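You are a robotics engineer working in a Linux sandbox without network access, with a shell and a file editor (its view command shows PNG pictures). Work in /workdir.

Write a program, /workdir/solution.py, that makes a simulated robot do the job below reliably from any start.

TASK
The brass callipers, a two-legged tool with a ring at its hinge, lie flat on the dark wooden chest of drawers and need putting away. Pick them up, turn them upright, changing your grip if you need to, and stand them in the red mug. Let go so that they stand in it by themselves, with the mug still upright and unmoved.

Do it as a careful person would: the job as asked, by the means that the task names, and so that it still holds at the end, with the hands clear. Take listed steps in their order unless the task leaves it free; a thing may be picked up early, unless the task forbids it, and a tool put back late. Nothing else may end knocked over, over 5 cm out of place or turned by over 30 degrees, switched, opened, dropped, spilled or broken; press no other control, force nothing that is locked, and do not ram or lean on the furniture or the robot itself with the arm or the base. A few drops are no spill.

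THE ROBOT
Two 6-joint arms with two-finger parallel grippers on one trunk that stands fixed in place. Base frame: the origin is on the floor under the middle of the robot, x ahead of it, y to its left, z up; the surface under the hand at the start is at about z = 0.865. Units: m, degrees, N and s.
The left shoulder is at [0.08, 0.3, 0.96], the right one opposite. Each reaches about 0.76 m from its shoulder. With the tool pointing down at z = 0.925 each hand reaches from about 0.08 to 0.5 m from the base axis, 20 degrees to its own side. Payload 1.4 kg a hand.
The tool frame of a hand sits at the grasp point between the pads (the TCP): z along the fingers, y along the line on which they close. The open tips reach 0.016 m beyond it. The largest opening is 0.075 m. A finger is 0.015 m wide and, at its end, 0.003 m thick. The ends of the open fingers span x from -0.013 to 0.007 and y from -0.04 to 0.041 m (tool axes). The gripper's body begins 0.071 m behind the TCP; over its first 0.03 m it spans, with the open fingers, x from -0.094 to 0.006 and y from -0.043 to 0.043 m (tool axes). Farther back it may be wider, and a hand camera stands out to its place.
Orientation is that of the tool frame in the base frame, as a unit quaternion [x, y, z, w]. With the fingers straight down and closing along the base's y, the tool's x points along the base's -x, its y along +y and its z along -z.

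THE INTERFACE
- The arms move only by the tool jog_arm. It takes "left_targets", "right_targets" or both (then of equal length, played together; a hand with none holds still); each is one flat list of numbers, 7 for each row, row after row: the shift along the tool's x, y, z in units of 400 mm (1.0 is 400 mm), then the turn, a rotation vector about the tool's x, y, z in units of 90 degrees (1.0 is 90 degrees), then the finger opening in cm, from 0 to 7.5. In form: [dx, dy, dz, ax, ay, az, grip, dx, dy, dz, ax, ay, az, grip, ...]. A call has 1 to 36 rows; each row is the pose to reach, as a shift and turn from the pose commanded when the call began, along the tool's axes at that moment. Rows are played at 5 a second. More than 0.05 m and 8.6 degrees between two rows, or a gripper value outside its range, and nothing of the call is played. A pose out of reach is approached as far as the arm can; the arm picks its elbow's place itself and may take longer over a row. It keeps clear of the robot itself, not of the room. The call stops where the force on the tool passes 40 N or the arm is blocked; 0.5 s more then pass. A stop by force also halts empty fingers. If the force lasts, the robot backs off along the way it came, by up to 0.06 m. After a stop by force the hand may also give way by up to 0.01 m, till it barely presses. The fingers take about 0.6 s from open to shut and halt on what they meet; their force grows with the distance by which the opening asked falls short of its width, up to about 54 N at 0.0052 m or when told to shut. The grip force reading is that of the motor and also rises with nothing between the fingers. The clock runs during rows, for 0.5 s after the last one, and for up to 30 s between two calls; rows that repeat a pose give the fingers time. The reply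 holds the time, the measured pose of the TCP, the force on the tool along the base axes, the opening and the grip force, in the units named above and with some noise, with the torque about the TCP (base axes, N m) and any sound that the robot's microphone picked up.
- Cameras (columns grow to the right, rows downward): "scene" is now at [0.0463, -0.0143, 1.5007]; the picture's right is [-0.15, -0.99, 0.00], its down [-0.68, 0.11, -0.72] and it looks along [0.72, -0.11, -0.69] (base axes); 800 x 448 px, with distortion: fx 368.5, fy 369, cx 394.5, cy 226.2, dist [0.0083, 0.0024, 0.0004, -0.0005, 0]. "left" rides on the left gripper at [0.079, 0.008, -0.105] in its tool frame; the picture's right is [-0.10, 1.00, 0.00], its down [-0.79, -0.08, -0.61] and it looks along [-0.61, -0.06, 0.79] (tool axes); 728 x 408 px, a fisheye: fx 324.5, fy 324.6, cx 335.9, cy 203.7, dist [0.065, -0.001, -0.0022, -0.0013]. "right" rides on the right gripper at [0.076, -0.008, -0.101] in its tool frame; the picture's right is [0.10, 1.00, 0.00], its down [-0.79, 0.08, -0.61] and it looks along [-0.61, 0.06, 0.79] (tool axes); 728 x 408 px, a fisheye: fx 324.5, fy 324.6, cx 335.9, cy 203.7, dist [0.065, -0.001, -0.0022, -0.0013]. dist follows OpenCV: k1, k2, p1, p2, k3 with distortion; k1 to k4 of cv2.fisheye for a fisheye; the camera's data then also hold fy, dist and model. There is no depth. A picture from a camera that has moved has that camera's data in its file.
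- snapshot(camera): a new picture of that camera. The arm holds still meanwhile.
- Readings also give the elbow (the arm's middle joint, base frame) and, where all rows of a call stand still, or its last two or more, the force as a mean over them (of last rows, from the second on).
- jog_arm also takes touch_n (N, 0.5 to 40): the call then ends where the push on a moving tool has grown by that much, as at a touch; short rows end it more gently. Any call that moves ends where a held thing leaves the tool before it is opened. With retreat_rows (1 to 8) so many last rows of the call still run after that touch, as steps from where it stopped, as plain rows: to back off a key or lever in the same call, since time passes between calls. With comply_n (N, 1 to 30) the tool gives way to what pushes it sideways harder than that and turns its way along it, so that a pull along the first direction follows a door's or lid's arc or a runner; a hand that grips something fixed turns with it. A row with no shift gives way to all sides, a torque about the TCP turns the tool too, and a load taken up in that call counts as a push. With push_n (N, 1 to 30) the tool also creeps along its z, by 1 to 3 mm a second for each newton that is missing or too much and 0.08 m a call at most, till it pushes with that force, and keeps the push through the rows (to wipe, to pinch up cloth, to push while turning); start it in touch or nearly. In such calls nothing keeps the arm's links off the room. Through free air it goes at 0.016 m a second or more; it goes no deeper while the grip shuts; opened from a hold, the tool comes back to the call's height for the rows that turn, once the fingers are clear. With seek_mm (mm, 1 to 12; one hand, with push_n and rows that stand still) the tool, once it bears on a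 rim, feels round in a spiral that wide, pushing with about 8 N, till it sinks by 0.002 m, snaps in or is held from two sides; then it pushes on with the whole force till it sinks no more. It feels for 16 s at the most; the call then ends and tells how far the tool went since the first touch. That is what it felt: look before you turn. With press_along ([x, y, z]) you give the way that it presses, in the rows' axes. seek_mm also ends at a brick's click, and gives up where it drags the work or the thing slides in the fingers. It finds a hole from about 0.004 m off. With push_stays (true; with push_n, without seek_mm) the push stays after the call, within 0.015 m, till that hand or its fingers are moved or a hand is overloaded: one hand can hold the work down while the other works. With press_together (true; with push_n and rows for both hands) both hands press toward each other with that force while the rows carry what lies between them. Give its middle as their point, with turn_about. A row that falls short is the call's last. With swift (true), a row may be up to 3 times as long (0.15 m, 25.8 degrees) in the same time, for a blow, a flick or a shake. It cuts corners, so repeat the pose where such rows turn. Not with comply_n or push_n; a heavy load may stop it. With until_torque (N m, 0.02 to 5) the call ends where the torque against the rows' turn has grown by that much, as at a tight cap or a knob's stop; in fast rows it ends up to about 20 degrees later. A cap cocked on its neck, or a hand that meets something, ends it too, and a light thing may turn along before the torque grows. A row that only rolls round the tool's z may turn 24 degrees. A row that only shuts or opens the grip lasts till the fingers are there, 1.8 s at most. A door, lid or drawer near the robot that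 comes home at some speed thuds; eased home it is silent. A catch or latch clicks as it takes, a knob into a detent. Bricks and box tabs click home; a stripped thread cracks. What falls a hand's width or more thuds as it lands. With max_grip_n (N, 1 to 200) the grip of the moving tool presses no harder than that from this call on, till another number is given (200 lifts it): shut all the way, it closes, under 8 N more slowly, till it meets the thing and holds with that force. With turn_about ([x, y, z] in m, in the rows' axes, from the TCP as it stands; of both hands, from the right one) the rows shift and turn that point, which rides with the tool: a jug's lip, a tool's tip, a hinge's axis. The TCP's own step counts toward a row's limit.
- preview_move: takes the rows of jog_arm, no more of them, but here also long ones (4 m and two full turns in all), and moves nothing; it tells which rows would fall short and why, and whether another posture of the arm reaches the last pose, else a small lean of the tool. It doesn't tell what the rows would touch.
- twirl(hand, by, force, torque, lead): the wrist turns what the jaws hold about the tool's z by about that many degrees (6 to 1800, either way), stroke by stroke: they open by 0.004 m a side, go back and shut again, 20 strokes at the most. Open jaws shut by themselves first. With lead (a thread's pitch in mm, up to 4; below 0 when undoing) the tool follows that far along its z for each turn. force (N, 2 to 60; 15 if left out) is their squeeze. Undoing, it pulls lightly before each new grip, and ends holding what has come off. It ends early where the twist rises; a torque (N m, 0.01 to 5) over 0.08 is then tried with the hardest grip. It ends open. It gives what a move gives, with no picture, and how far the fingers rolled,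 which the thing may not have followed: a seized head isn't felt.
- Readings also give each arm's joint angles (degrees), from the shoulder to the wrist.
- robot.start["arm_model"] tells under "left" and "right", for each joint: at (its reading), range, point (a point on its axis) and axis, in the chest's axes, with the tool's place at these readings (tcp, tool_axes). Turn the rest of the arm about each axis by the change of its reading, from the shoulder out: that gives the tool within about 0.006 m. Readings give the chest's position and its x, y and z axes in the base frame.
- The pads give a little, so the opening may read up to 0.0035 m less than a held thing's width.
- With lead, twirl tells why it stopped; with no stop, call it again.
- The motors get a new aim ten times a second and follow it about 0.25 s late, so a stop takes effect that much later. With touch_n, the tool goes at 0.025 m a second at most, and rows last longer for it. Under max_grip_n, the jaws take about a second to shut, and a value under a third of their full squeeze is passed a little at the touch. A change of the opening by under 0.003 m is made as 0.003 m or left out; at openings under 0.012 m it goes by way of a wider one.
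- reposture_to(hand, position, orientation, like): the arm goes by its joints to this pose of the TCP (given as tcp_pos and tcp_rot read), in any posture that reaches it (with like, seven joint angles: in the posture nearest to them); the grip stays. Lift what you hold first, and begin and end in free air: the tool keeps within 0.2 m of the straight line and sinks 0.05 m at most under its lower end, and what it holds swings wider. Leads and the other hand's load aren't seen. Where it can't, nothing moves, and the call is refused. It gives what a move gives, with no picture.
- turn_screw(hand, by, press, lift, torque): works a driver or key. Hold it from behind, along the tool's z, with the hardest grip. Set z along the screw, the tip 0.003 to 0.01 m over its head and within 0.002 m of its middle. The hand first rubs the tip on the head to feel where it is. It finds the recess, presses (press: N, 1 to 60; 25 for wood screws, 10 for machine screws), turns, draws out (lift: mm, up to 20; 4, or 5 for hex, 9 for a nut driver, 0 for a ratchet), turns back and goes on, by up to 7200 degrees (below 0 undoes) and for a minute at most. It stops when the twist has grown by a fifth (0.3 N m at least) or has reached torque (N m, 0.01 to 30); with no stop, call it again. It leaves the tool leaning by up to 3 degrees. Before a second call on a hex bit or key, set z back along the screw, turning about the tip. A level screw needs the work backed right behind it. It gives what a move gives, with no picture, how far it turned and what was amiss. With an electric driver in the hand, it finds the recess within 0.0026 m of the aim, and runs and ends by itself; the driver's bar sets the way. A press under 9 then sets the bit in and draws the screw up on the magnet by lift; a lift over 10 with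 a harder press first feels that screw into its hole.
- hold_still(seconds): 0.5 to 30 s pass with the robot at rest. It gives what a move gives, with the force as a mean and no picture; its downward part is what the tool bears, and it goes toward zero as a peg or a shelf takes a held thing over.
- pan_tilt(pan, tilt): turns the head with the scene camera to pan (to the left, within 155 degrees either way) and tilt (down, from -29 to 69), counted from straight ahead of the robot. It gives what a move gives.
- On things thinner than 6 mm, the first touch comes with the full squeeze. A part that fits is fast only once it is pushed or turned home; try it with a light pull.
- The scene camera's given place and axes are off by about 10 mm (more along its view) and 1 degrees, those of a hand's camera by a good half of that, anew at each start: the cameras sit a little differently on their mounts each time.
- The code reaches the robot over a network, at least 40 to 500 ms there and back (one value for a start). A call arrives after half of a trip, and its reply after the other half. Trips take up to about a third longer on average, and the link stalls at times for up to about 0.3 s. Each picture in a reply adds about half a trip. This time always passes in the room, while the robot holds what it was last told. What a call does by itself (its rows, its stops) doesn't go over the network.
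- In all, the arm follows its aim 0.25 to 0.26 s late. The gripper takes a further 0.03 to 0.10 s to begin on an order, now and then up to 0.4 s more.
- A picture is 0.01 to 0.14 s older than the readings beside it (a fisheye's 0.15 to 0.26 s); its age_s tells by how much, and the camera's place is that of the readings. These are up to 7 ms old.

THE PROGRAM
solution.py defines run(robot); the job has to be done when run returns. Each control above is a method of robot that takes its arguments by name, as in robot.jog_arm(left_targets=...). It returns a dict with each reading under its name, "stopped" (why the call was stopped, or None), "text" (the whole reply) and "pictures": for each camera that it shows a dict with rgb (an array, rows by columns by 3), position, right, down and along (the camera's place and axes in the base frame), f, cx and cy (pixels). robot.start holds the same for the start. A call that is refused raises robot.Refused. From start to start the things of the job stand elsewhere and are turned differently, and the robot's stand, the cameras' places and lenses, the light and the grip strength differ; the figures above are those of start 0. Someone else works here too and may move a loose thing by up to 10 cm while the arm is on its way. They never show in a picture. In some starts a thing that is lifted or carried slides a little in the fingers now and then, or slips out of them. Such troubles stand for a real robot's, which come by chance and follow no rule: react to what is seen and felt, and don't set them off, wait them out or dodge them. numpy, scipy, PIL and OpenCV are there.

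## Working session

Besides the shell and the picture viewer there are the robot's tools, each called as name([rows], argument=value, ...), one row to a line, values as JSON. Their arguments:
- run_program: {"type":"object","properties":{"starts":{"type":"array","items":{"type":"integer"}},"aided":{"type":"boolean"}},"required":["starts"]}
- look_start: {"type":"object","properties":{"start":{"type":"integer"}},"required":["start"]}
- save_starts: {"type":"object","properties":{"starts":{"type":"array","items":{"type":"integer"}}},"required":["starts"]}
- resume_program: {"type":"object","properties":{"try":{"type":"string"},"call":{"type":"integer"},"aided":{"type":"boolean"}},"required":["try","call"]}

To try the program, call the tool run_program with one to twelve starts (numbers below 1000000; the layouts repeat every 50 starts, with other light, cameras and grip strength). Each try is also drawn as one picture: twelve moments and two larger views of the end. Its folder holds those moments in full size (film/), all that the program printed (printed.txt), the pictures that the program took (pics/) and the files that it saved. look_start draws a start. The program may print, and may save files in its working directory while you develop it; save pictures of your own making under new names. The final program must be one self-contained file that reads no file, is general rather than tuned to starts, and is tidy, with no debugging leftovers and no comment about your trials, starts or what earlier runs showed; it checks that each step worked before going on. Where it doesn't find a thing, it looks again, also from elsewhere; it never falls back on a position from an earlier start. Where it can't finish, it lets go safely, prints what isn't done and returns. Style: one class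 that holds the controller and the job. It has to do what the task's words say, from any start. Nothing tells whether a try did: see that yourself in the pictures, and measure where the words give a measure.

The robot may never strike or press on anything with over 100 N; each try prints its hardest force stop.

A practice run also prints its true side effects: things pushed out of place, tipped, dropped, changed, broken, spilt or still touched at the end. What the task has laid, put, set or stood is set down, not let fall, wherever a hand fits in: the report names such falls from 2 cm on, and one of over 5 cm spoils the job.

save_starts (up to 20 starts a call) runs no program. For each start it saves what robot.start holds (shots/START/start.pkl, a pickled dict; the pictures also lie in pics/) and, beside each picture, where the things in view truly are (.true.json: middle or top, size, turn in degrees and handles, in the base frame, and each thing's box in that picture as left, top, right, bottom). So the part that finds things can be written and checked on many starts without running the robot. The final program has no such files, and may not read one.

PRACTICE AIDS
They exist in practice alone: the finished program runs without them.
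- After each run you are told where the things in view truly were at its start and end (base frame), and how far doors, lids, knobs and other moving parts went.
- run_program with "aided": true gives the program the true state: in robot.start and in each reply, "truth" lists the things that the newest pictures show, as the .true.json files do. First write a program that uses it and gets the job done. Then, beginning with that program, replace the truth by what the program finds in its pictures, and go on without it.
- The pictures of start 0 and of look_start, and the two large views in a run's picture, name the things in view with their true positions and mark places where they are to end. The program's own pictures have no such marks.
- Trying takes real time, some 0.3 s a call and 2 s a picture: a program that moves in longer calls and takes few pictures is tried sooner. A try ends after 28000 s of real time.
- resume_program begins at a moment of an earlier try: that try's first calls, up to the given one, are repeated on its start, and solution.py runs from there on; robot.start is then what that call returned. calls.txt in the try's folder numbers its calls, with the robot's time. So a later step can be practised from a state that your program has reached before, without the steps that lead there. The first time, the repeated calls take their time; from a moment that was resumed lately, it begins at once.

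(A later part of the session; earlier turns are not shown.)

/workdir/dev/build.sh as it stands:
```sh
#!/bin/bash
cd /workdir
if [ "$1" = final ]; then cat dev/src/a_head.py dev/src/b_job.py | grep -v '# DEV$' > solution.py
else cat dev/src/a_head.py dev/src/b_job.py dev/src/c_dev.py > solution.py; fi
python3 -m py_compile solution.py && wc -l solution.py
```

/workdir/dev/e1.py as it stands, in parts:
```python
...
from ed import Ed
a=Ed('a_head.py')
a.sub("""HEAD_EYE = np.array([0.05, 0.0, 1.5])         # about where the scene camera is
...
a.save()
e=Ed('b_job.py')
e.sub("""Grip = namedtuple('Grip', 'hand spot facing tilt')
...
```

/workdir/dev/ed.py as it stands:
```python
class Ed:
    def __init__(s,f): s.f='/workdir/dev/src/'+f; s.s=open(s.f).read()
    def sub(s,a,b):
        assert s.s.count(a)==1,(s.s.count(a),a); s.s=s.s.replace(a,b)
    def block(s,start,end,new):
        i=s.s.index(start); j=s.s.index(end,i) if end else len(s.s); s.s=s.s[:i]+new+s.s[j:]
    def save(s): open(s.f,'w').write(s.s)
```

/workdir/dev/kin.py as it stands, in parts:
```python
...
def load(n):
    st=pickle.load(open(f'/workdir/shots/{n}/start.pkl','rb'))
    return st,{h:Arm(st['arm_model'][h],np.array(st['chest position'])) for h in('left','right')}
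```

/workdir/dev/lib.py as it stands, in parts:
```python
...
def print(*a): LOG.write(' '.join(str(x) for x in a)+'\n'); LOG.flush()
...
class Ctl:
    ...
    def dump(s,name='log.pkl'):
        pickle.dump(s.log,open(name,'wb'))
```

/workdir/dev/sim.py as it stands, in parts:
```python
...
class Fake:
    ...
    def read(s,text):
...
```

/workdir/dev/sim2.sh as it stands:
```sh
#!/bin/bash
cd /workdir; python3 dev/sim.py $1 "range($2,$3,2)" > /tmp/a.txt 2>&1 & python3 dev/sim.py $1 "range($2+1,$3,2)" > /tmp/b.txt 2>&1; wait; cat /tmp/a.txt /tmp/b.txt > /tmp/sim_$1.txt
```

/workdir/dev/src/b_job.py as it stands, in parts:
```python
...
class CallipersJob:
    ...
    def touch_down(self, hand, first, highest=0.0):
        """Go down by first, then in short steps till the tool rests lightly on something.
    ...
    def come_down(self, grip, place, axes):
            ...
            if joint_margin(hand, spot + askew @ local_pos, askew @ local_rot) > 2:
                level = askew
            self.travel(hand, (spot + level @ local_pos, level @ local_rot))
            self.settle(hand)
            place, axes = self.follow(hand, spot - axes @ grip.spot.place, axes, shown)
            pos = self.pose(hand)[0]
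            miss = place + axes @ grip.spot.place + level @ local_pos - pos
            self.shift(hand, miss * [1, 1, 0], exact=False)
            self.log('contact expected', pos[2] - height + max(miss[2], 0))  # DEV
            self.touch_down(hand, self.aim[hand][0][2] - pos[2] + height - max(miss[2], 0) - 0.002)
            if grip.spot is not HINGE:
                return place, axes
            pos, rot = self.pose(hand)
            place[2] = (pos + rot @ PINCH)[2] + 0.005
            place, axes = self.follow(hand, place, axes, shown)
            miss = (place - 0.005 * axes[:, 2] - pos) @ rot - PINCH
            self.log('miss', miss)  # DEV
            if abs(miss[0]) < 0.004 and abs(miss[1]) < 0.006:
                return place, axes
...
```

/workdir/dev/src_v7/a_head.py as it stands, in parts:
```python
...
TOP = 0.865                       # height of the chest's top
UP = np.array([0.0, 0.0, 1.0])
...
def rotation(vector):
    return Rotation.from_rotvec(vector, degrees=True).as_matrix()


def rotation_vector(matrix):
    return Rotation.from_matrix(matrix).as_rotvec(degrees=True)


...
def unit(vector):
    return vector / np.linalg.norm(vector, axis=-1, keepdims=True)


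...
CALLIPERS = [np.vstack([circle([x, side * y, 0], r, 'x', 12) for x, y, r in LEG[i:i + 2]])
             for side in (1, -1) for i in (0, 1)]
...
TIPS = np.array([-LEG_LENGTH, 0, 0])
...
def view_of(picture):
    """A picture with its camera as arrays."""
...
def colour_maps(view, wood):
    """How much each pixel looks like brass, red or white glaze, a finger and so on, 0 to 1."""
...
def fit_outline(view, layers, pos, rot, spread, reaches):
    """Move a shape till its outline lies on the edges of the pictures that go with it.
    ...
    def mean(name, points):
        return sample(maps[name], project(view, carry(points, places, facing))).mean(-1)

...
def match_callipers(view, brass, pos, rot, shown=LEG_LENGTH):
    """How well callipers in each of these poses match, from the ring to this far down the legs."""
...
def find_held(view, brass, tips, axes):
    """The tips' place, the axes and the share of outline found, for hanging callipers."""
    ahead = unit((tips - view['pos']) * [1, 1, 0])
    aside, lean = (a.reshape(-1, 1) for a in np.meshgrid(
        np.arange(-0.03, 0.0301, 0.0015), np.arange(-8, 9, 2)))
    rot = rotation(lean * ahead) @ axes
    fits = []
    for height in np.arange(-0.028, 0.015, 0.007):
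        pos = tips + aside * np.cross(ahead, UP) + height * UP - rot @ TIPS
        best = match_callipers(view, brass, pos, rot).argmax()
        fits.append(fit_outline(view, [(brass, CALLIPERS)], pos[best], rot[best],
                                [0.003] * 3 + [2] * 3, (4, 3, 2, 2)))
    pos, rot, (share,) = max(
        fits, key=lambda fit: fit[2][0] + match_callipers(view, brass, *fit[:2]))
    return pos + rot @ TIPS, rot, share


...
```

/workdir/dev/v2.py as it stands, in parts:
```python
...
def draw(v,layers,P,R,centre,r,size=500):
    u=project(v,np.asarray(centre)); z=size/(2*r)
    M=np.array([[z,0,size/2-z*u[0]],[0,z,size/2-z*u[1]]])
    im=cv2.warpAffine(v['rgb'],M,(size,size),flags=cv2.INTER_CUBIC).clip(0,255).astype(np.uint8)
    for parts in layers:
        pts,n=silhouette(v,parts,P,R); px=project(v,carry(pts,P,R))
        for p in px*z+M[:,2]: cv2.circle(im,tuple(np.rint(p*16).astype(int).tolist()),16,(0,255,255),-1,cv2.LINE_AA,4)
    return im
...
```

```bash
cd /workdir; python3 dev/held_data.py 023; cat dev/held_new.py; cat dev/v9.py | head -20
python3 - <<'E'
import re,glob,numpy as np
for d in sorted(glob.glob('/workdir/runs/023*')):
    L=open(d+'/log.txt').read().split('\n'); out=[]
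    for i,l in enumerate(L):
        if l.startswith('contact expected'):
            e=float(l.split()[-1])*1000; k=i+1; zs=[]; lags=[]
            while k<len(L) and re.match(r'#\d+ t',L[k]):
                m=re.search(r'at (-?\d+) (-?\d+) ([\d.]+) lag (\S+) (\S+) (\S+) r\S+ g([\d.]+)',L[k])
                if float(m[7])<27: break
                zs.append(float(m[3])); lags.append(float(m[6])); g=float(m[7]); k+=1
            out.append('%s %+.0f (n%d lag%d)'%('H' if g>40 else 'L',min(zs)-e,len(zs),max(lags)))
    print(d[-12:],out)
E
```

```text
68
import os; os.environ['OMP_NUM_THREADS']=os.environ['OPENBLAS_NUM_THREADS']='1'
import sys; sys.path.insert(0,'/workdir/dev')
from v9 import *
from multiprocessing import Pool
D=pickle.load(open('/tmp/held.pkl','rb'))
def find_held2(view, brass, tips, axes):
    ahead = unit((tips - view['pos']) * [1, 1, 0])
    aside, lean = (a.reshape(-1, 1) for a in np.meshgrid(np.arange(-0.03, 0.0301, 0.0015), range(-8, 9, 2)))
    rot = rotation(lean * ahead) @ axes
    fits = []
    for height in np.arange(-0.028, 0.015, 0.007):
        pos = tips + aside * np.cross(ahead, UP) + height * UP - rot @ TIPS
        best = match_callipers(view, brass, pos, rot).argmax()
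        fits.append(fit_outline(view, [(brass, CALLIPERS)], pos[best], rot[best],[0.003] * 3 + [2,2,2], (4, 3, 2, 2)))
    out=[]
    for w in (0,0.5,1.5):
        pos,rot,(share,)=max(fits,key=lambda f:f[2][0]+w*match_callipers(view,brass,f[0],f[1]))
        out.append((pos + rot @ TIPS, rot, share))
    return out
def job(i):
    x=D[i]; v=view_of(x['pic']); v['pos'],v['rot']=x['pos'],x['rot']; m=colour_maps(v,x['wood'])
    return find_held2(v,m['brass'],x['tips'],x['axes'])
if __name__=='__main__':
    with Pool(2) as p: R=p.map(job,range(len(D)))
    pickle.dump(R,open('/tmp/held_new.pkl','wb'))
import sys,glob,pickle; sys.path.insert(0,'/workdir/dev')
from v2 import *
def snaps(run): return [x for t,x in pickle.load(open(sorted(glob.glob(f'/workdir/runs/{run}*'))[-1]+'/keep.pkl','rb')) if t=='snap']
if __name__=='__main__':
    a=snaps('011_start8')[0]; S=[s for s in snaps('011_start4') if s['camera']=='right']
    ims=[cv2.resize(a['picture']['rgb'],(728,408))]
    v=view_of(a['picture']); ims.append(cv2.resize((np.dstack([colour_maps(v)['white']]*3)*255).astype(np.uint8),(728,408)))
    v=view_of(S[0]['picture']); m=colour_maps(v); ims+= [S[0]['picture']['rgb'],(np.dstack([m['finger']]*3)*255).astype(np.uint8)]
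    cv2.imwrite('/workdir/dev/z.png',np.vstack([np.hstack(ims[:2]),np.hstack(ims[2:])])[...,::-1])
    import a_head
    fo=a_head.fit_outline
    def spy(*a):
        r=fo(*a); print('share',r[2]); return r
    a_head.fit_outline=spy
    for s in S[:2]:
        v=view_of(s['picture']); m=colour_maps(v); st=s['state']
        print(a_head.finger_offset(v,m['finger'],np.array(st['right_tcp_pos']),Rotation.from_quat(st['right_tcp_rot']).as_matrix(),st['right_finger_gap']),wood_colour(v))
023_start113 ['L +0 (n5 lag10)', 'H -1 (n5 lag9)']
023_start155 ['L +4 (n4 lag9)', 'H +0 (n5 lag10)']
023_start172 ['L +10 (n3 lag11)', 'H +4 (n4 lag10)', 'H -1 (n5 lag10)', 'H -1 (n5 lag9)']
023_start205 ['L +2 (n4 lag8)', 'H -0 (n5 lag10)']
023_start207 ['L +10 (n3 lag13)', 'H +5 (n4 lag11)', 'H -1 (n5 lag9)', 'H +6 (n4 lag12)', 'H +2 (n5 lag11)']
023_start208 ['L +7 (n3 lag9)', 'H +4 (n4 lag9)']
023_start210 ['L +4 (n4 lag12)', 'H +1 (n5 lag11)']
023_start212 ['L +4 (n5 lag13)', 'H +1 (n5 lag10)', 'H -1 (n5 lag9)']
023_start215 ['L +4 (n5 lag18)', 'L +2 (n4 lag8)', 'H +1 (n5 lag11)']
023_start222 ['L +8 (n3 lag10)', 'L +5 (n4 lag10)', 'H +3 (n4 lag9)', 'H +3 (n4 lag9)', 'H +0 (n5 lag10)']
023_start225 ['L +3 (n4 lag10)', 'H -1 (n5 lag9)']
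023_start226 ['L +4 (n4 lag9)', 'H -1 (n5 lag9)', 'H -0 (n5 lag10)']
```

```bash
cd /workdir; cat dev/v2.py | head -12; cat > dev/held_list.py <<'E'
import sys; sys.path.insert(0,'/workdir/dev')
from v9 import *
np.set_printoptions(suppress=True,linewidth=150)
D=pickle.load(open('/tmp/held.pkl','rb'))
for i,x in enumerate(D):
    if x['cam']=='scene': continue
    ray=unit(x['true']-x['pos']); ac=unit(np.cross(ray,x['tax'])); up=np.cross(ac,ray)
    ang=np.degrees(np.arcsin(abs(unit(ray*[1,1,0])@x['axes'][:,1])))
    rv=rotation_vector(x['oldax']@x['axes'].T)
    print(i,x['run'][-3:],x['n'],'ang %.0f'%ang,'across %.1f up %.1f'%((x['old']-x['true'])@ac*1000,(x['old']-x['true'])@up*1000),'twist %.1f'%(rv@x['axes'][:,0]),'share',x['share'],'z %.0f'%((x['true'][2]-TOP-0.095)*1000))
E
python3 dev/held_list.py
```

```text
import sys,time,pickle,json; sys.path.insert(0,'/workdir/dev/src')
from a_head import *
def draw(v,layers,P,R,centre,r,size=500):
    u=project(v,np.asarray(centre)); z=size/(2*r)
    M=np.array([[z,0,size/2-z*u[0]],[0,z,size/2-z*u[1]]])
    im=cv2.warpAffine(v['rgb'],M,(size,size),flags=cv2.INTER_CUBIC).clip(0,255).astype(np.uint8)
    for parts in layers:
        pts,n=silhouette(v,parts,P,R); px=project(v,carry(pts,P,R))
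        for p in px*z+M[:,2]: cv2.circle(im,tuple(np.rint(p*16).astype(int).tolist()),16,(0,255,255),-1,cv2.LINE_AA,4)
    return im
if __name__=='__main__':
  ims=[]
1 113 57 ang 70 across -0.5 up 1.9 twist -1.7 share 0.606 z 57
2 113 59 ang 66 across 1.1 up 4.6 twist -1.6 share 0.752 z 57
3 113 65 ang 67 across -0.1 up 2.4 twist -2.4 share 0.793 z 30
4 113 67 ang 68 across -1.0 up 0.1 twist -2.0 share 0.731 z 30
6 155 64 ang 70 across 0.2 up 0.1 twist 2.5 share 0.692 z 50
7 155 66 ang 65 across -1.1 up 1.7 twist 3.5 share 0.687 z 49
8 155 72 ang 66 across -3.4 up 2.1 twist 2.7 share 0.784 z 17
9 155 74 ang 69 across 6.5 up -9.6 twist -7.5 share 0.779 z 17
11 155 80 ang 71 across -0.0 up 0.2 twist 1.3 share 0.696 z 32
12 155 82 ang 66 across -3.1 up 2.2 twist 3.7 share 0.723 z 32
13 155 88 ang 67 across -2.8 up 1.5 twist 2.8 share 0.763 z 18
14 155 90 ang 69 across 1.6 up 4.7 twist -0.5 share 0.692 z 18
15 172 79 ang 86 across -1.7 up 2.4 twist 1.6 share 0.754 z 35
16 172 81 ang 42 across 1.1 up 1.2 twist 2.9 share 0.764 z 35
17 172 86 ang 42 across 2.4 up 2.5 twist 1.8 share 0.789 z 30
18 172 88 ang 87 across -0.4 up 2.9 twist 1.6 share 0.821 z 30
20 205 54 ang 77 across -0.1 up 1.1 twist 2.1 share 0.642 z 49
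21 205 56 ang 59 across 0.6 up 2.0 twist 4.5 share 0.766 z 49
22 205 62 ang 60 across -0.7 up 1.5 twist 2.3 share 0.769 z 17
23 205 64 ang 74 across 1.2 up 1.4 twist 1.1 share 0.772 z 17
25 205 71 ang 75 across -0.5 up 1.2 twist 2.6 share 0.771 z 32
26 205 73 ang 59 across -0.2 up 0.7 twist 2.1 share 0.826 z 32
28 207 96 ang 61 across -2.5 up 3.1 twist -2.2 share 0.619 z 70
29 207 98 ang 72 across -0.7 up 3.5 twist -3.2 share 0.651 z 70
30 207 103 ang 71 across -1.3 up 2.6 twist -1.6 share 0.645 z 38
31 207 105 ang 62 across -1.2 up 1.8 twist -1.8 share 0.685 z 37
33 208 54 ang 88 across -2.4 up 1.2 twist -0.4 share 0.781 z 42
34 208 56 ang 42 across -3.4 up 3.9 twist -0.5 share 0.792 z 42
36 210 56 ang 67 across -0.6 up 3.3 twist -1.6 share 0.63 z 70
37 210 58 ang 66 across -0.5 up 3.3 twist -2.4 share 0.741 z 70
38 210 64 ang 67 across -0.8 up 3.1 twist -0.8 share 0.792 z 29
39 210 66 ang 69 across 0.6 up -1.0 twist -1.8 share 0.76 z 30
41 212 67 ang 85 across -1.6 up 3.1 twist 0.4 share 0.664 z 46
42 212 69 ang 39 across 4.6 up 4.5 twist 3.5 share 0.773 z 45
44 212 74 ang 40 across 5.7 up 2.5 twist 1.0 share 0.844 z 22
45 212 76 ang 85 across -0.1 up 5.2 twist 0.9 share 0.734 z 21
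47 212 81 ang 86 across -1.2 up 6.1 twist 0.7 share 0.728 z 24
48 212 83 ang 40 across 6.1 up 4.0 twist 1.3 share 0.833 z 23
50 215 83 ang 89 across -2.8 up -12.1 twist 1.7 share 0.717 z 64
51 215 85 ang 46 across 5.7 up 2.2 twist 1.3 share 0.768 z 64
52 215 90 ang 45 across 5.8 up 2.4 twist 0.6 share 0.81 z 37
53 215 92 ang 89 across -4.1 up 4.2 twist 3.0 share 0.749 z 37
54 222 113 ang 86 across -0.0 up 3.6 twist 0.6 share 0.689 z 33
55 222 115 ang 42 across 2.3 up 2.7 twist 1.8 share 0.81 z 33
56 222 121 ang 41 across 2.9 up 0.3 twist -0.4 share 0.827 z 30
57 222 123 ang 86 across 0.3 up 4.5 twist 0.4 share 0.69 z 30
59 225 50 ang 66 across 0.5 up 2.8 twist -3.8 share 0.785 z 50
60 225 52 ang 69 across -1.0 up 1.1 twist -1.9 share 0.75 z 50
61 225 57 ang 69 across -1.9 up 2.7 twist -1.0 share 0.817 z 26
62 225 59 ang 67 across 0.1 up 1.7 twist -3.8 share 0.85 z 26
64 226 64 ang 87 across -1.4 up 1.6 twist -0.6 share 0.735 z 45
65 226 66 ang 43 across -1.0 up 2.9 twist 3.0 share 0.813 z 45
66 226 71 ang 43 across -0.5 up -0.2 twist 0.3 share 0.818 z 35
67 226 73 ang 86 across -1.2 up 1.5 twist 0.8 share 0.775 z 34
```

```bash
cd /workdir; cat > dev/held_show.py <<'E'
import sys; sys.path.insert(0,'/workdir/dev')
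from v9 import *
D=pickle.load(open('/tmp/held.pkl','rb')); top=[];bot=[]
for i in map(int,sys.argv[1:]):
    x=D[i]; v=view_of(x['pic']); v['pos'],v['rot']=x['pos'],x['rot']; m=colour_maps(v,x['wood'])
    c=x['true']+0.05*x['tax']
    top.append(draw(v,[CALLIPERS],x['old']-x['oldax']@TIPS,x['oldax'],c,85,450))
    w=dict(v); w['rgb']=np.dstack([m['brass']*255]*3); bot.append(draw(w,[],0,0,c,85,450))
cv2.imwrite('/workdir/dev/z.png',np.vstack([np.hstack(top),np.hstack(bot)])[...,::-1])
E
python3 dev/held_show.py 9 14 11
```

```text
(no output)
```

View /workdir/dev/z.png

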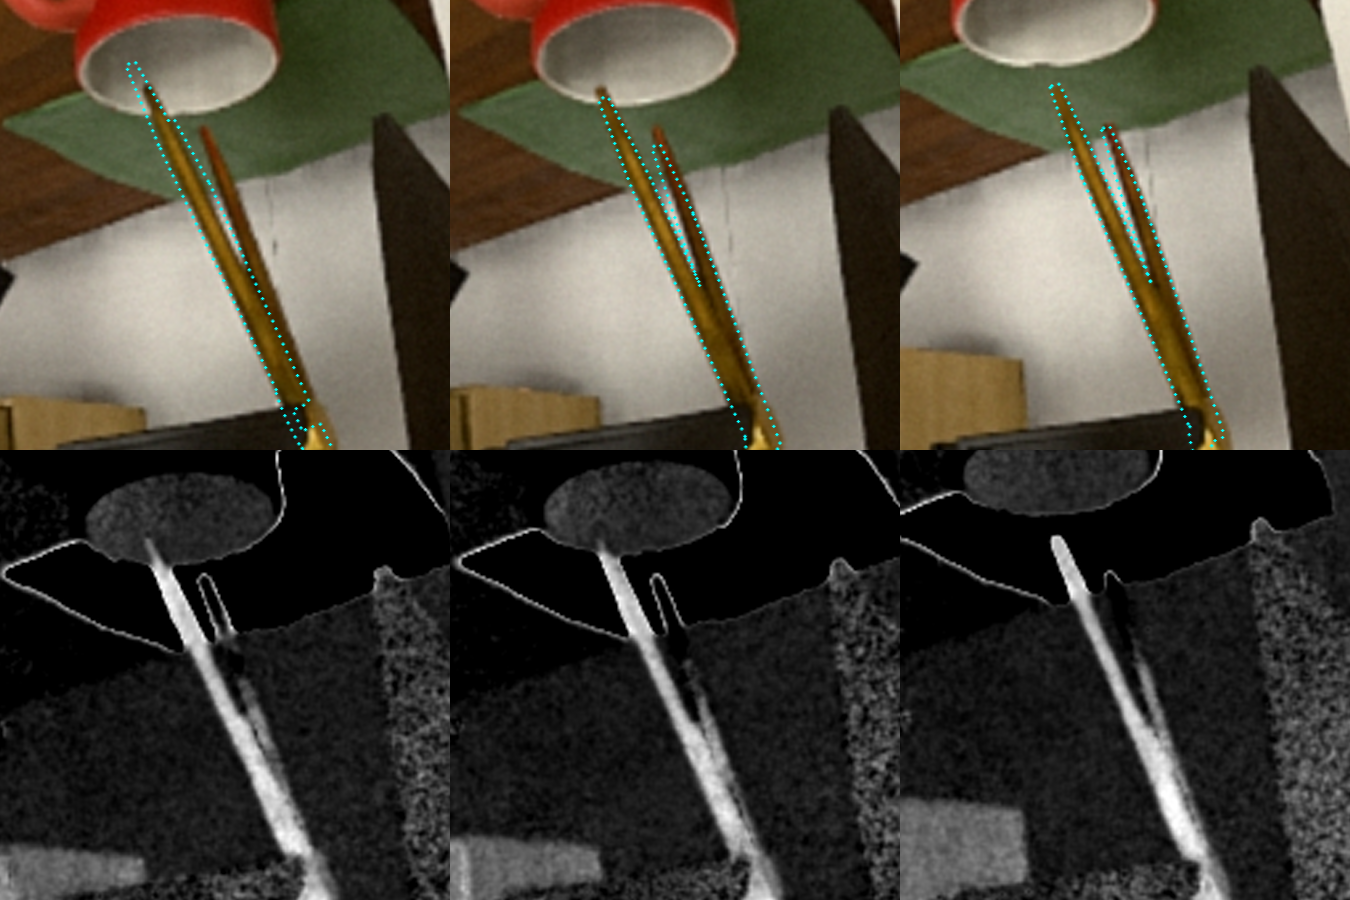

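```bash
cd /workdir; cat > dev/held_new.py <<'E'
import os; os.environ['OMP_NUM_THREADS']=os.environ['OPENBLAS_NUM_THREADS']='1'
import sys; sys.path.insert(0,'/workdir/dev')
from v9 import *
from multiprocessing import Pool
D=pickle.load(open('/tmp/held.pkl','rb'))
def fh(view, maps, tips, axes, names, tw=2):
    brass=maps['brass']
    ahead = unit((tips - view['pos']) * [1, 1, 0])
    aside, lean = (a.reshape(-1, 1) for a in np.meshgrid(np.arange(-0.03, 0.0301, 0.0015), range(-8, 9, 2)))
    rot = rotation(lean * ahead) @ axes
    fits = []
    for height in np.arange(-0.028, 0.015, 0.007):
        pos = tips + aside * np.cross(ahead, UP) + height * UP - rot @ TIPS
        best = match_callipers(view, brass, pos, rot).argmax()
        fits.append(fit_outline(view, [(maps[n], CALLIPERS) for n in names], pos[best], rot[best],[0.003] * 3 + [2,2,tw], (4, 3, 2, 2)))
    out=[]
    for w in (0,1):
        pos,rot,sh=max(fits,key=lambda f:np.mean(f[2])+match_callipers(view,brass,f[0],f[1])-w*(rotation_vector(axes.T@f[1])[0]/12)**2)
        out.append((pos + rot @ TIPS, rot, sh[0]))
    return out
def job(i):
    x=D[i]; v=view_of(x['pic']); v['pos'],v['rot']=x['pos'],x['rot']; m=colour_maps(v,x['wood'])
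    if x['cam']=='scene': return None
    return fh(v,m,x['tips'],x['axes'],['brass'])+fh(v,m,x['tips'],x['axes'],['brass','warm'])+fh(v,m,x['tips'],x['axes'],['brass'],0.7)
if __name__=='__main__':
    with Pool(2) as p: R=p.map(job,range(len(D)))
    pickle.dump(R,open('/tmp/held_new.pkl','wb'))
    for i,(x,r) in enumerate(zip(D,R)):
        if not r: continue
        ray=unit(x['true']-x['pos']); ac=unit(np.cross(ray,x['tax'])); up=np.cross(ac,ray)
        ang=np.degrees(np.arcsin(abs(unit(ray*[1,1,0])@x['axes'][:,1])))
        print('%2d'%i,x['run'][-3:],'%.0f'%ang,' | '.join('%5.1f %5.1f %4.1f'%((p-x['true'])@ac*1000,(p-x['true'])@up*1000,rotation_vector(x['axes'].T@R)[0]) for p,R,s in r))
E
time python3 dev/held_new.py
```

```text
 1 113 70  -0.5   1.9 -1.7 |  -0.5   1.9 -1.7 |  -0.3   2.0 -2.3 |  -0.3   2.0 -2.3 |  -0.7   2.0 -0.9 |  -0.7   2.0 -0.9
 2 113 66   0.9   4.4 -1.8 |   0.9   4.4 -1.8 |   1.0   3.9 -1.9 |   1.0   3.9 -1.9 |   1.0   4.0 -0.8 |   1.0   4.0 -0.8
 3 113 67  -0.2   2.4 -2.4 |  -0.2   2.4 -2.4 |  -0.1   2.4 -2.5 |  -0.1   2.4 -2.5 |  -0.3   2.0 -1.1 |  -0.3   2.0 -1.1
 4 113 68  -0.9   0.0 -1.9 |  -0.9   0.0 -1.9 |  -0.7   0.5 -2.3 |  -0.7   0.5 -2.3 |  -1.4  -0.8 -0.6 |  -1.4  -0.8 -0.6
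 6 155 70   0.1   0.2  2.5 |   0.1   0.2  2.5 |  -0.1  -0.2  2.9 |  -0.1  -0.2  2.9 |   0.4   1.4  1.2 |   0.4   1.4  1.2
 7 155 65  -1.1   1.8  3.5 |  -1.1   1.8  3.5 |  -1.3  -0.3  3.2 |  -1.3  -0.3  3.2 |  -1.2   0.8  1.6 |  -1.2   0.8  1.6
 8 155 66  -3.4   1.8  2.6 |  -3.4   1.8  2.6 |  -3.4   2.3  3.2 |  -3.4   2.3  3.2 |  -3.5   0.1  1.4 |  -3.5   0.1  1.4
 9 155 69   6.5  -9.5 -7.5 |   0.8   0.3  0.7 |   6.5  -9.0 -8.7 |   0.0  -2.7  2.4 |   0.8   0.5  0.3 |   0.8   0.5  0.3
11 155 71  -0.0   0.1  1.3 |  -0.0   0.1  1.3 |   7.7 -25.3 -7.5 |  -0.8  -0.5  2.5 |   0.1   0.7  0.6 |   0.1   0.7  0.6
12 155 66  -3.1   1.9  3.7 |  -3.4  -8.6  1.7 |  -3.0   1.8  4.2 |  -3.5  -8.2  2.0 |  -3.2  -0.8  1.6 |  -3.2  -0.8  1.6
13 155 67  -2.8   1.5  2.8 |  -2.8   1.5  2.8 |  -2.8   1.2  3.2 |  -2.8   1.2  3.2 |  -2.7   0.9  1.4 |  -2.7   0.9  1.4
14 155 69   1.6   4.9 -0.5 |   1.6   4.9 -0.5 |   8.6 -18.9 -9.0 |   0.6   0.1  1.0 |   1.6   4.4 -0.2 |   1.6   4.4 -0.2
15 172 86  -1.7   2.5  1.6 |  -1.7   2.5  1.6 |  -1.8   2.4  1.6 |  -1.8   2.4  1.6 |  -1.7   1.9  0.7 |  -1.7   1.9  0.7
16 172 42   1.2   1.4  2.9 |   1.2  -7.0 -0.3 |   1.1  -0.6  2.8 |   1.2  -6.2  0.2 |   1.3  -5.9 -0.3 |   1.3  -5.9 -0.3
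17 172 42   2.4   2.5  1.8 |   2.4   2.5  1.8 |   2.4   1.9  1.9 |   2.4   1.9  1.9 |   2.5   1.3 -0.0 |   2.5   1.3 -0.0
18 172 87  -0.4   2.9  1.6 |  -0.4   2.9  1.6 |  -0.4   2.9  1.8 |  -0.4   2.9  1.8 |  -0.3   2.0  0.8 |  -0.3   2.0  0.8
20 205 77  -0.1   1.1  2.2 |  -0.1   1.1  2.2 |  -0.6   1.3  3.1 |  -0.6   1.3  3.1 |   0.2   1.5  0.3 |   0.2   1.5  0.3
21 205 59   0.6   2.1  4.5 |   0.8  -7.6  2.2 |   0.7   1.5  4.5 |   0.9  -7.2  2.3 |   0.7   3.0  1.8 |   1.0  -6.3  0.9
22 205 60  -0.7   1.6  2.3 |  -0.7   1.6  2.3 |  -1.0   1.0  2.8 |  -1.0   1.0  2.8 |  -0.2   3.0  0.8 |  -0.2   3.0  0.8
23 205 74   1.2   1.3  1.1 |   1.2   1.3  1.1 |   5.3  -4.0 -6.3 |   0.8  -0.0  2.3 |   1.1   2.0  0.4 |   1.1   2.0  0.4
25 205 75  -0.4   1.2  2.6 |  -0.4   1.2  2.6 |  -0.6   1.4  3.6 |  -0.6   1.4  3.6 |  -0.2   1.7  0.4 |  -0.2   1.7  0.4
26 205 59  -0.2   0.7  2.0 |  -0.2   0.7  2.0 |  -0.3   3.8  3.4 |  -0.3  -0.6  2.0 |   0.0   3.4  1.1 |   0.0   3.4  1.1
28 207 61  -2.5   3.1 -2.2 |  -2.5   3.1 -2.2 |  -2.2   3.3 -3.1 |  -2.2   1.2 -2.1 |  -2.8   3.5 -1.1 |  -2.8   3.5 -1.1
29 207 72  -0.7   3.5 -3.2 |  -0.7   3.5 -3.2 |  -0.6   3.2 -3.5 |  -0.6   3.2 -3.5 |  -1.1   7.5 -0.9 |  -1.1   7.5 -0.9
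30 207 71  -1.3   2.6 -1.6 |  -1.3   2.6 -1.6 |  -0.8   2.5 -2.4 |  -0.8   2.5 -2.4 |  -1.8   3.2 -0.3 |  -1.8   3.2 -0.3
31 207 62  -1.2   1.8 -1.8 |  -1.2   1.8 -1.8 |  -0.8   0.7 -2.3 |  -0.8   0.7 -2.3 |  -1.5   1.9 -0.7 |  -1.5   1.9 -0.7
33 208 88  -2.4   1.2 -0.3 |  -2.4   1.2 -0.3 |  -2.5  -2.2 -1.3 |  -2.5  -2.2 -1.3 |  -2.5   1.3 -0.0 |  -2.5   1.3 -0.0
34 208 42  -3.4   4.1 -0.5 |  -3.4   4.1 -0.5 |  -3.2   4.8 -0.1 |  -3.2   4.8 -0.1 |  -3.3   4.4 -0.1 |  -3.3   4.4 -0.1
36 210 67  -0.6   3.4 -1.6 |  -0.5   1.6 -1.2 |  -0.6   2.6 -1.6 |  -0.6   2.6 -1.6 |  -0.6   3.1 -1.1 |  -0.6   3.1 -1.1
37 210 66  -0.5   3.2 -2.4 |  -0.5   3.2 -2.4 |  -0.5   3.0 -2.5 |  -0.5   3.0 -2.5 |  -0.8   2.7 -1.1 |  -0.8   2.7 -1.1
38 210 67  -0.8   3.1 -0.8 |  -0.8   3.1 -0.8 |  -0.7   2.8 -0.9 |  -0.7   2.8 -0.9 |  -0.8   3.6 -0.2 |  -0.8   3.6 -0.2
39 210 69   0.6  -1.0 -1.8 |   0.6  -1.0 -1.8 |   0.6   1.8 -2.3 |   0.6  -1.0 -1.8 |   0.5  -1.2 -0.7 |   0.5  -1.2 -0.7
41 212 85  -1.5   3.0  0.4 |  -1.5   3.0  0.4 |  -1.7   2.7  0.8 |  -1.7   2.7  0.8 |  -1.5   2.8  0.2 |  -1.5   2.8  0.2
42 212 39   4.6   4.6  3.5 |   4.9  -3.5  0.2 |   4.6   2.8  3.5 |   4.9  -4.4 -0.0 |   4.7   2.2  0.2 |   4.7   2.2  0.2
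44 212 40   5.7   2.5  1.0 |   5.7   2.5  1.0 |   5.7   2.1  1.1 |   5.7   2.1  1.1 |   5.7   1.9 -0.3 |   5.7   1.9 -0.3
45 212 85  -0.1   5.5  0.9 |  -0.1   5.5  0.9 |  -0.3   5.3  1.0 |  -0.3   5.3  1.0 |  -0.0   3.5  0.5 |  -0.0   3.5  0.5
47 212 86  -1.1   6.1  0.7 |  -1.1   6.1  0.7 |  -1.2   5.9  0.6 |  -1.2   5.9  0.6 |  -1.1   5.4  0.2 |  -1.1   5.4  0.2
48 212 40   6.1   4.0  1.2 |   6.1   4.0  1.2 |   6.2   2.2  0.7 |   6.2   2.2  0.7 |   6.2   2.8 -0.3 |   6.2   2.8 -0.3
50 215 89  -2.8 -12.1  1.7 |  -2.8 -12.1  1.7 |  -2.7 -11.5  1.7 |  -2.7 -11.5  1.7 |  -2.3 -12.6  0.6 |  -2.3 -12.6  0.6
51 215 46   5.7   2.2  1.3 |   5.7   2.2  1.3 |   5.6   2.1  1.5 |   5.7   0.8  0.9 |   5.9   1.7  0.0 |   5.9   1.7  0.0
52 215 45   5.8   2.4  0.6 |   5.8   2.4  0.6 |   5.7   1.1  0.2 |   5.7   1.1  0.2 |   6.0   1.9 -0.2 |   6.0   1.9 -0.2
53 215 89  -4.2   4.3  3.0 |  -4.2   4.3  3.0 |  -5.3 -17.9  2.7 |  -5.3 -17.9  2.7 |  -5.4 -17.8  0.5 |  -5.4 -17.8  0.5
54 222 86  -0.1   3.6  0.7 |  -0.1   3.6  0.7 |  -0.0   3.5  0.9 |  -0.0   3.5  0.9 |  -0.0   3.4  0.2 |  -0.0   3.4  0.2
55 222 42   2.3   2.6  1.8 |   2.3   2.6  1.8 |   2.2   1.7  1.8 |   2.2   1.7  1.8 |   1.9   3.8  0.3 |   1.9   3.8  0.3
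56 222 41   2.9   0.3 -0.4 |   2.9   0.3 -0.4 |   2.9   2.5  1.1 |   2.9   2.5  1.1 |   2.9   3.2 -0.1 |   2.9   3.2 -0.1
57 222 86   0.3   4.7  0.4 |   0.3   4.7  0.4 |   0.3   3.6  0.8 |   0.3   3.6  0.8 |   0.3   4.3  0.1 |   0.3   4.3  0.1
59 225 66   0.5   2.8 -3.8 |   0.5   2.8 -3.8 |   0.5   1.6 -4.0 |   0.5   1.6 -4.0 |   0.2   3.2 -2.1 |   0.2   3.2 -2.1
60 225 69  -1.0   1.1 -1.9 |  -1.0   1.1 -1.9 |  -0.9   2.2 -1.5 |  -0.9   2.2 -1.5 |  -1.1   2.5 -0.7 |  -1.1   2.5 -0.7
61 225 69  -1.9   2.7 -1.0 |  -1.9   2.7 -1.0 |  -1.6   1.5 -1.4 |  -1.6   1.5 -1.4 |  -2.0  -0.1 -1.0 |  -2.0  -0.1 -1.0
62 225 67   0.2   1.5 -3.8 |   0.2   1.5 -3.8 |   0.2   0.9 -3.9 |   0.2   0.9 -3.9 |   0.1  -1.3 -1.8 |   0.1  -1.3 -1.8
64 226 87  -1.3   1.5 -0.6 |  -1.3   1.5 -0.6 |  -1.3   1.6 -0.9 |  -1.3   1.6 -0.9 |  -1.4   1.6 -0.3 |  -1.4   1.6 -0.3
65 226 43  -1.0   2.9  3.0 |  -0.8   0.7  2.1 |  -0.8   1.5  3.1 |  -0.9  -7.0 -0.6 |  -1.0   1.5  0.5 |  -1.0   1.5  0.5
66 226 43  -0.5  -0.2  0.3 |  -0.5  -0.2  0.3 |  -0.8   2.2  1.8 |  -0.8   2.2  1.8 |  -0.7   2.8  0.4 |  -0.7   2.8  0.4
67 226 86  -1.2   1.5  0.8 |  -1.2   1.5  0.8 |  -1.1   1.7 -0.1 |  -1.1   1.7 -0.1 |  -1.2   1.3  0.4 |  -1.2   1.3  0.4
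real	0m23.184s
user	0m41.436s
sys	0m1.116s
```

```bash
cd /workdir; python3 - <<'E'
import sys; sys.path.insert(0,'/workdir/dev')
from ed import Ed
e=Ed('a_head.py')
e.sub('''    """The tips' place, the axes and the share of outline found, for hanging callipers."""
''','''    """The tips' place, the axes and the share of outline found, for hanging callipers.

    The pads keep them from twisting: a fit that twists far has laid both legs on one.
    """
''')
e.sub('''                                [0.003] * 3 + [2] * 3, (4, 3, 2, 2)))
    pos, rot, (share,) = max(
        fits, key=lambda fit: fit[2][0] + match_callipers(view, brass, *fit[:2]))
''','''                                [0.003] * 3 + [2, 2, 1.2], (4, 3, 2, 2)))

    def merit(fit):
        twist = abs(rotation_vector(axes.T @ fit[1])[0])
        return fit[2][0] + match_callipers(view, brass, *fit[:2]) - max(0, twist - 3.5) / 10

    pos, rot, (share,) = max(fits, key=merit)
''')
e.save()
e=Ed('b_job.py')
e.sub('''            self.log('contact expected', pos[2] - height + max(miss[2], 0))  # DEV
            self.touch_down(hand, self.aim[hand][0][2] - pos[2] + height - max(miss[2], 0) - 0.002)
''','''            contact = pos[2] - height + max(miss[2], 0)
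            self.log('contact expected', contact)  # DEV
            self.touch_down(hand, self.aim[hand][0][2] - contact - 0.004)
''')
e.save()
s=open('/workdir/dev/held_new.py').read()
s=s.replace("    return fh(v,m,x['tips'],x['axes'],['brass'])+","    return [find_held(v,m['brass'],x['tips'],x['axes'])]\n    return fh(v,m,x['tips'],x['axes'],['brass'])+")
open('/workdir/dev/held_new.py','w').write(s)
E
python3 dev/held_new.py | paste - - -; grep -n -B12 -A12 SETBACK runs/023_start215/log.txt | cut -c1-170;  grep -n -B12 -A4 SETBACK runs/023_start155/log.txt | cut -c1-170
```

```text
 1 113 70  -0.6   1.8 -1.3	 2 113 66   0.9   3.0 -1.7	 3 113 67  -0.3   1.0 -2.3
 4 113 68  -1.2  -0.7 -1.1	 6 155 70   0.4  -0.1  1.9	 7 155 65  -1.1   1.5  2.7
 8 155 66  -3.5   0.9  2.1	 9 155 69   0.8   0.4  0.5	11 155 71   0.0   0.2  0.9
12 155 66  -3.1   1.4  2.9	13 155 67  -2.8   1.0  2.2	14 155 69   1.6   4.8 -0.4
15 172 86  -1.7   2.2  1.2	16 172 42   1.3  -5.6  0.0	17 172 42   2.4   1.9  0.7
18 172 87  -0.3   2.8  1.3	20 205 77   0.2   1.4  0.8	21 205 59   0.7   1.5  3.2
22 205 60  -0.4   3.8  2.0	23 205 74   1.2   1.3  0.9	25 205 75  -0.4   1.6  1.0
26 205 59  -0.2   4.0  2.2	28 207 61  -2.6   3.7 -1.7	29 207 72  -0.8   6.1 -2.0
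30 207 71  -1.5   2.9 -1.0	31 207 62  -1.3   2.0 -1.1	33 208 88  -2.4   1.3 -0.2
34 208 42  -3.4   4.3 -0.2	36 210 67  -0.6   3.2 -1.4	37 210 66  -0.5   4.0 -1.8
38 210 67  -0.8   3.3 -0.5	39 210 69   0.7  -1.3 -1.3	41 212 85  -1.5   2.9  0.3
42 212 39   4.7   3.1  1.5	44 212 40   5.7   2.2  0.2	45 212 85  -0.0   4.1  0.7
47 212 86  -1.1   5.8  0.4	48 212 40   6.2   3.2  0.3	50 215 89  -2.7 -12.3  1.2
51 215 46   5.8   2.0  0.7	52 215 45   6.0   3.2  0.3	53 215 89  -3.7   3.7  1.7
54 222 86  -0.1   3.6  0.5	55 222 42   2.2   1.5  0.7	56 222 41   2.9   3.7  0.5
57 222 86   0.3   4.4  0.3	59 225 66   0.4   2.9 -3.1	60 225 69  -1.0   1.1 -1.6
61 225 69  -1.9   3.0 -0.8	62 225 67  -0.0   1.9 -3.0	64 226 87  -1.4   1.6 -0.4
65 226 43  -0.8   0.4  1.0	66 226 43  -0.7   3.2  1.1	67 226 86  -1.2   1.4  0.5
46-#30 t60 r at 428 -200 941.0 lag -2 -2 1 r0.5 g45.8 
47-#31 snap scene [0.472, -0.133, 0.87] y-40 t90 None
48-mug 0.870 [0.4599, 0.1591, 0.865] [-0.113, 0.0538, 0.0] (0.634, 1.000)
49-#32 snap right [0.472, -0.133, 0.87] y-40 t90 None
50-inspect 0.700 [0.4943, -0.1106, 0.8608] [-2.0, 3.1, -2.9] 0.991
51-agree [1.0, 11.9, -0.0]mm -2.875
52-#33 t63 r at 495 -109 897.8 lag -3 -1 2 r0.5 g45.8 
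53-#34 t64 r at 500 -108 898.6 lag -0 0 5 r0.4 g45.8 
54-#35 t65 r at 498 -109 889.8 lag -0 0 -1 r0.3 g45.8 
55-#36 t66 r at 497 -109 890.9 lag -1 -1 -5 r0.6 g45.8 
56-#37 snap right [0.497, -0.082, 0.87] y-38 t90 [0.462, 0.169]
57-follow 0.460 [0.4877, -0.0856, 0.8683] [-10.8, 22.3, 0.7]mm [0.1, -0.1, 2.3] 0.200
58:SETBACK the callipers are not where they were seen
59-#38 t68 r at 497 -110 932.5 lag -1 -1 -7 r0.9 g45.8 
60-#39 t71 r at 251 -359 993.2 lag 1 1 3 r0.6 g45.8 
61-#40 snap scene [0.497, -0.082, 0.87] y-38 t90 [0.462, 0.169]
62-edge 0.407 shelf [0.537, 0.292]
63-mug 0.870 [0.4609, 0.171, 0.865] [-0.1087, 0.0334, 0.0] (0.636, 1.000)
64-standing 0.124 0.052
65-lying 0.520 [0.5199, -0.0529, 0.87] 53.585 0.964
66-plan 1.119 (right, [-75.0, 17.5, 0.0]mm, 0, 6) [[0.5199, -0.0529], [0.5199, -0.0529], [0.4899, -0.0979]] [53.6, 63.6] edge 0.407
67-#41 t79 r at 458 -138 942.2 lag 0 -2 2 r0.5 g32.8 
68-#42 snap scene [0.497, -0.082, 0.87] y-38 t90 [0.462, 0.169]
69-mug 0.860 [0.4609, 0.171, 0.865] [-94.8, 59.6, 0.0]mm (0.641, 1.000)
70-#43 snap right [0.497, -0.082, 0.87] y-38 t90 None
51-standing 0.460 0.330
52-lying 0.500 [0.5039, -0.1244, 0.87] -0.033 0.962
53-#33 t95 r at 398 -125 941.8 lag -2 -1 1 r0.6 g45.8 
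54-#34 snap scene [0.464, -0.131, 0.87] y-89 t90 [0.518, 0.141]
55-mug 0.920 [0.5166, 0.1415, 0.865] [-0.0237, -0.1143, -0.0] (0.641, 1.000)
56-#35 snap right [0.464, -0.131, 0.87] y-89 t90 [0.518, 0.141]
57-inspect 0.690 [0.5027, -0.1262, 0.8708] [0.6699, 0.8562, 0.2862] 0.988
58-agree [-0.1, -2.8, 0.0]mm 0.291
59-#36 t97 r at 500 -126 903.0 lag -1 1 3 r0.9 g45.8 
60-#37 t98 r at 502 -127 901.4 lag 0 1 4 r0.8 g45.8 
61-#38 snap right [0.463, -0.042, 0.87] y-72 t90 [0.518, 0.141]
62-follow 0.030 [0.496, -0.1467, 0.8724] [-7.7, -19.8, 0.0]mm [-0.0006, -0.0032, -0.2378] 0.001
63:SETBACK the callipers are not where they were seen
64-#39 t100 r at 501 -126 933.4 lag -0 1 2 r0.4 g45.8 
65-#40 t102 r at 252 -360 990.5 lag 3 -1 1 r0.2 g45.8 
66-#41 snap scene [0.463, -0.042, 0.87] y-72 t90 [0.518, 0.141]
67-edge 0.361 shelf [0.491, 0.242]
```

```bash
cd /workdir; cp -r dev/src dev/src_v8; dev/build.sh final; awk 'length>100{print FILENAME": "FNR": "length}' solution.py; grep -n -i -E "DEV|self\.log|self\.keep|truth|start [0-9]|trial|open\(" solution.py
python3 - <<'E'
import ast,re,collections
src=open('/workdir/solution.py').read(); T=ast.parse(src)
words=collections.Counter(re.findall(r'[A-Za-z_]\w*',src))
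for n in ast.walk(T):
    if isinstance(n,(ast.FunctionDef,ast.ClassDef)) and words[n.name]<2: print('unused def',n.name)
    if isinstance(n,(ast.Import,ast.ImportFrom)):
        for a in n.names:
            if words[(a.asname or a.name)]<2: print('unused import',a.name)
for n in T.body:
    if isinstance(n,ast.Assign):
        for t in ast.walk(n.targets[0]):
            if isinstance(t,ast.Name) and words[t.id]<2: print('unused const',t.id)
for f in ast.walk(T):
    if isinstance(f,ast.FunctionDef):
        st={x.id for x in ast.walk(f) if isinstance(x,ast.Name) and isinstance(x.ctx,ast.Store)}|{a.arg for a in f.args.args}
        ld={x.id for x in ast.walk(f) if isinstance(x,ast.Name) and isinstance(x.ctx,ast.Load)}
        u=st-ld-{'_','self'}
        if u: print(f.name,'unused locals',u)
attrs=collections.Counter(re.findall(r'self\.(\w+)',src)); print([a for a,c in attrs.items() if c<2 and words[a]<2])
E
dev/sim2.sh base 0 20; cut -c1-4 /tmp/sim_base.txt | sort | uniq -c
```

```text
1365 solution.py
unused def __init__
[]
     20 ok  
```

```bash
cd /workdir; dev/build.sh
```

```text
1430 solution.py
```

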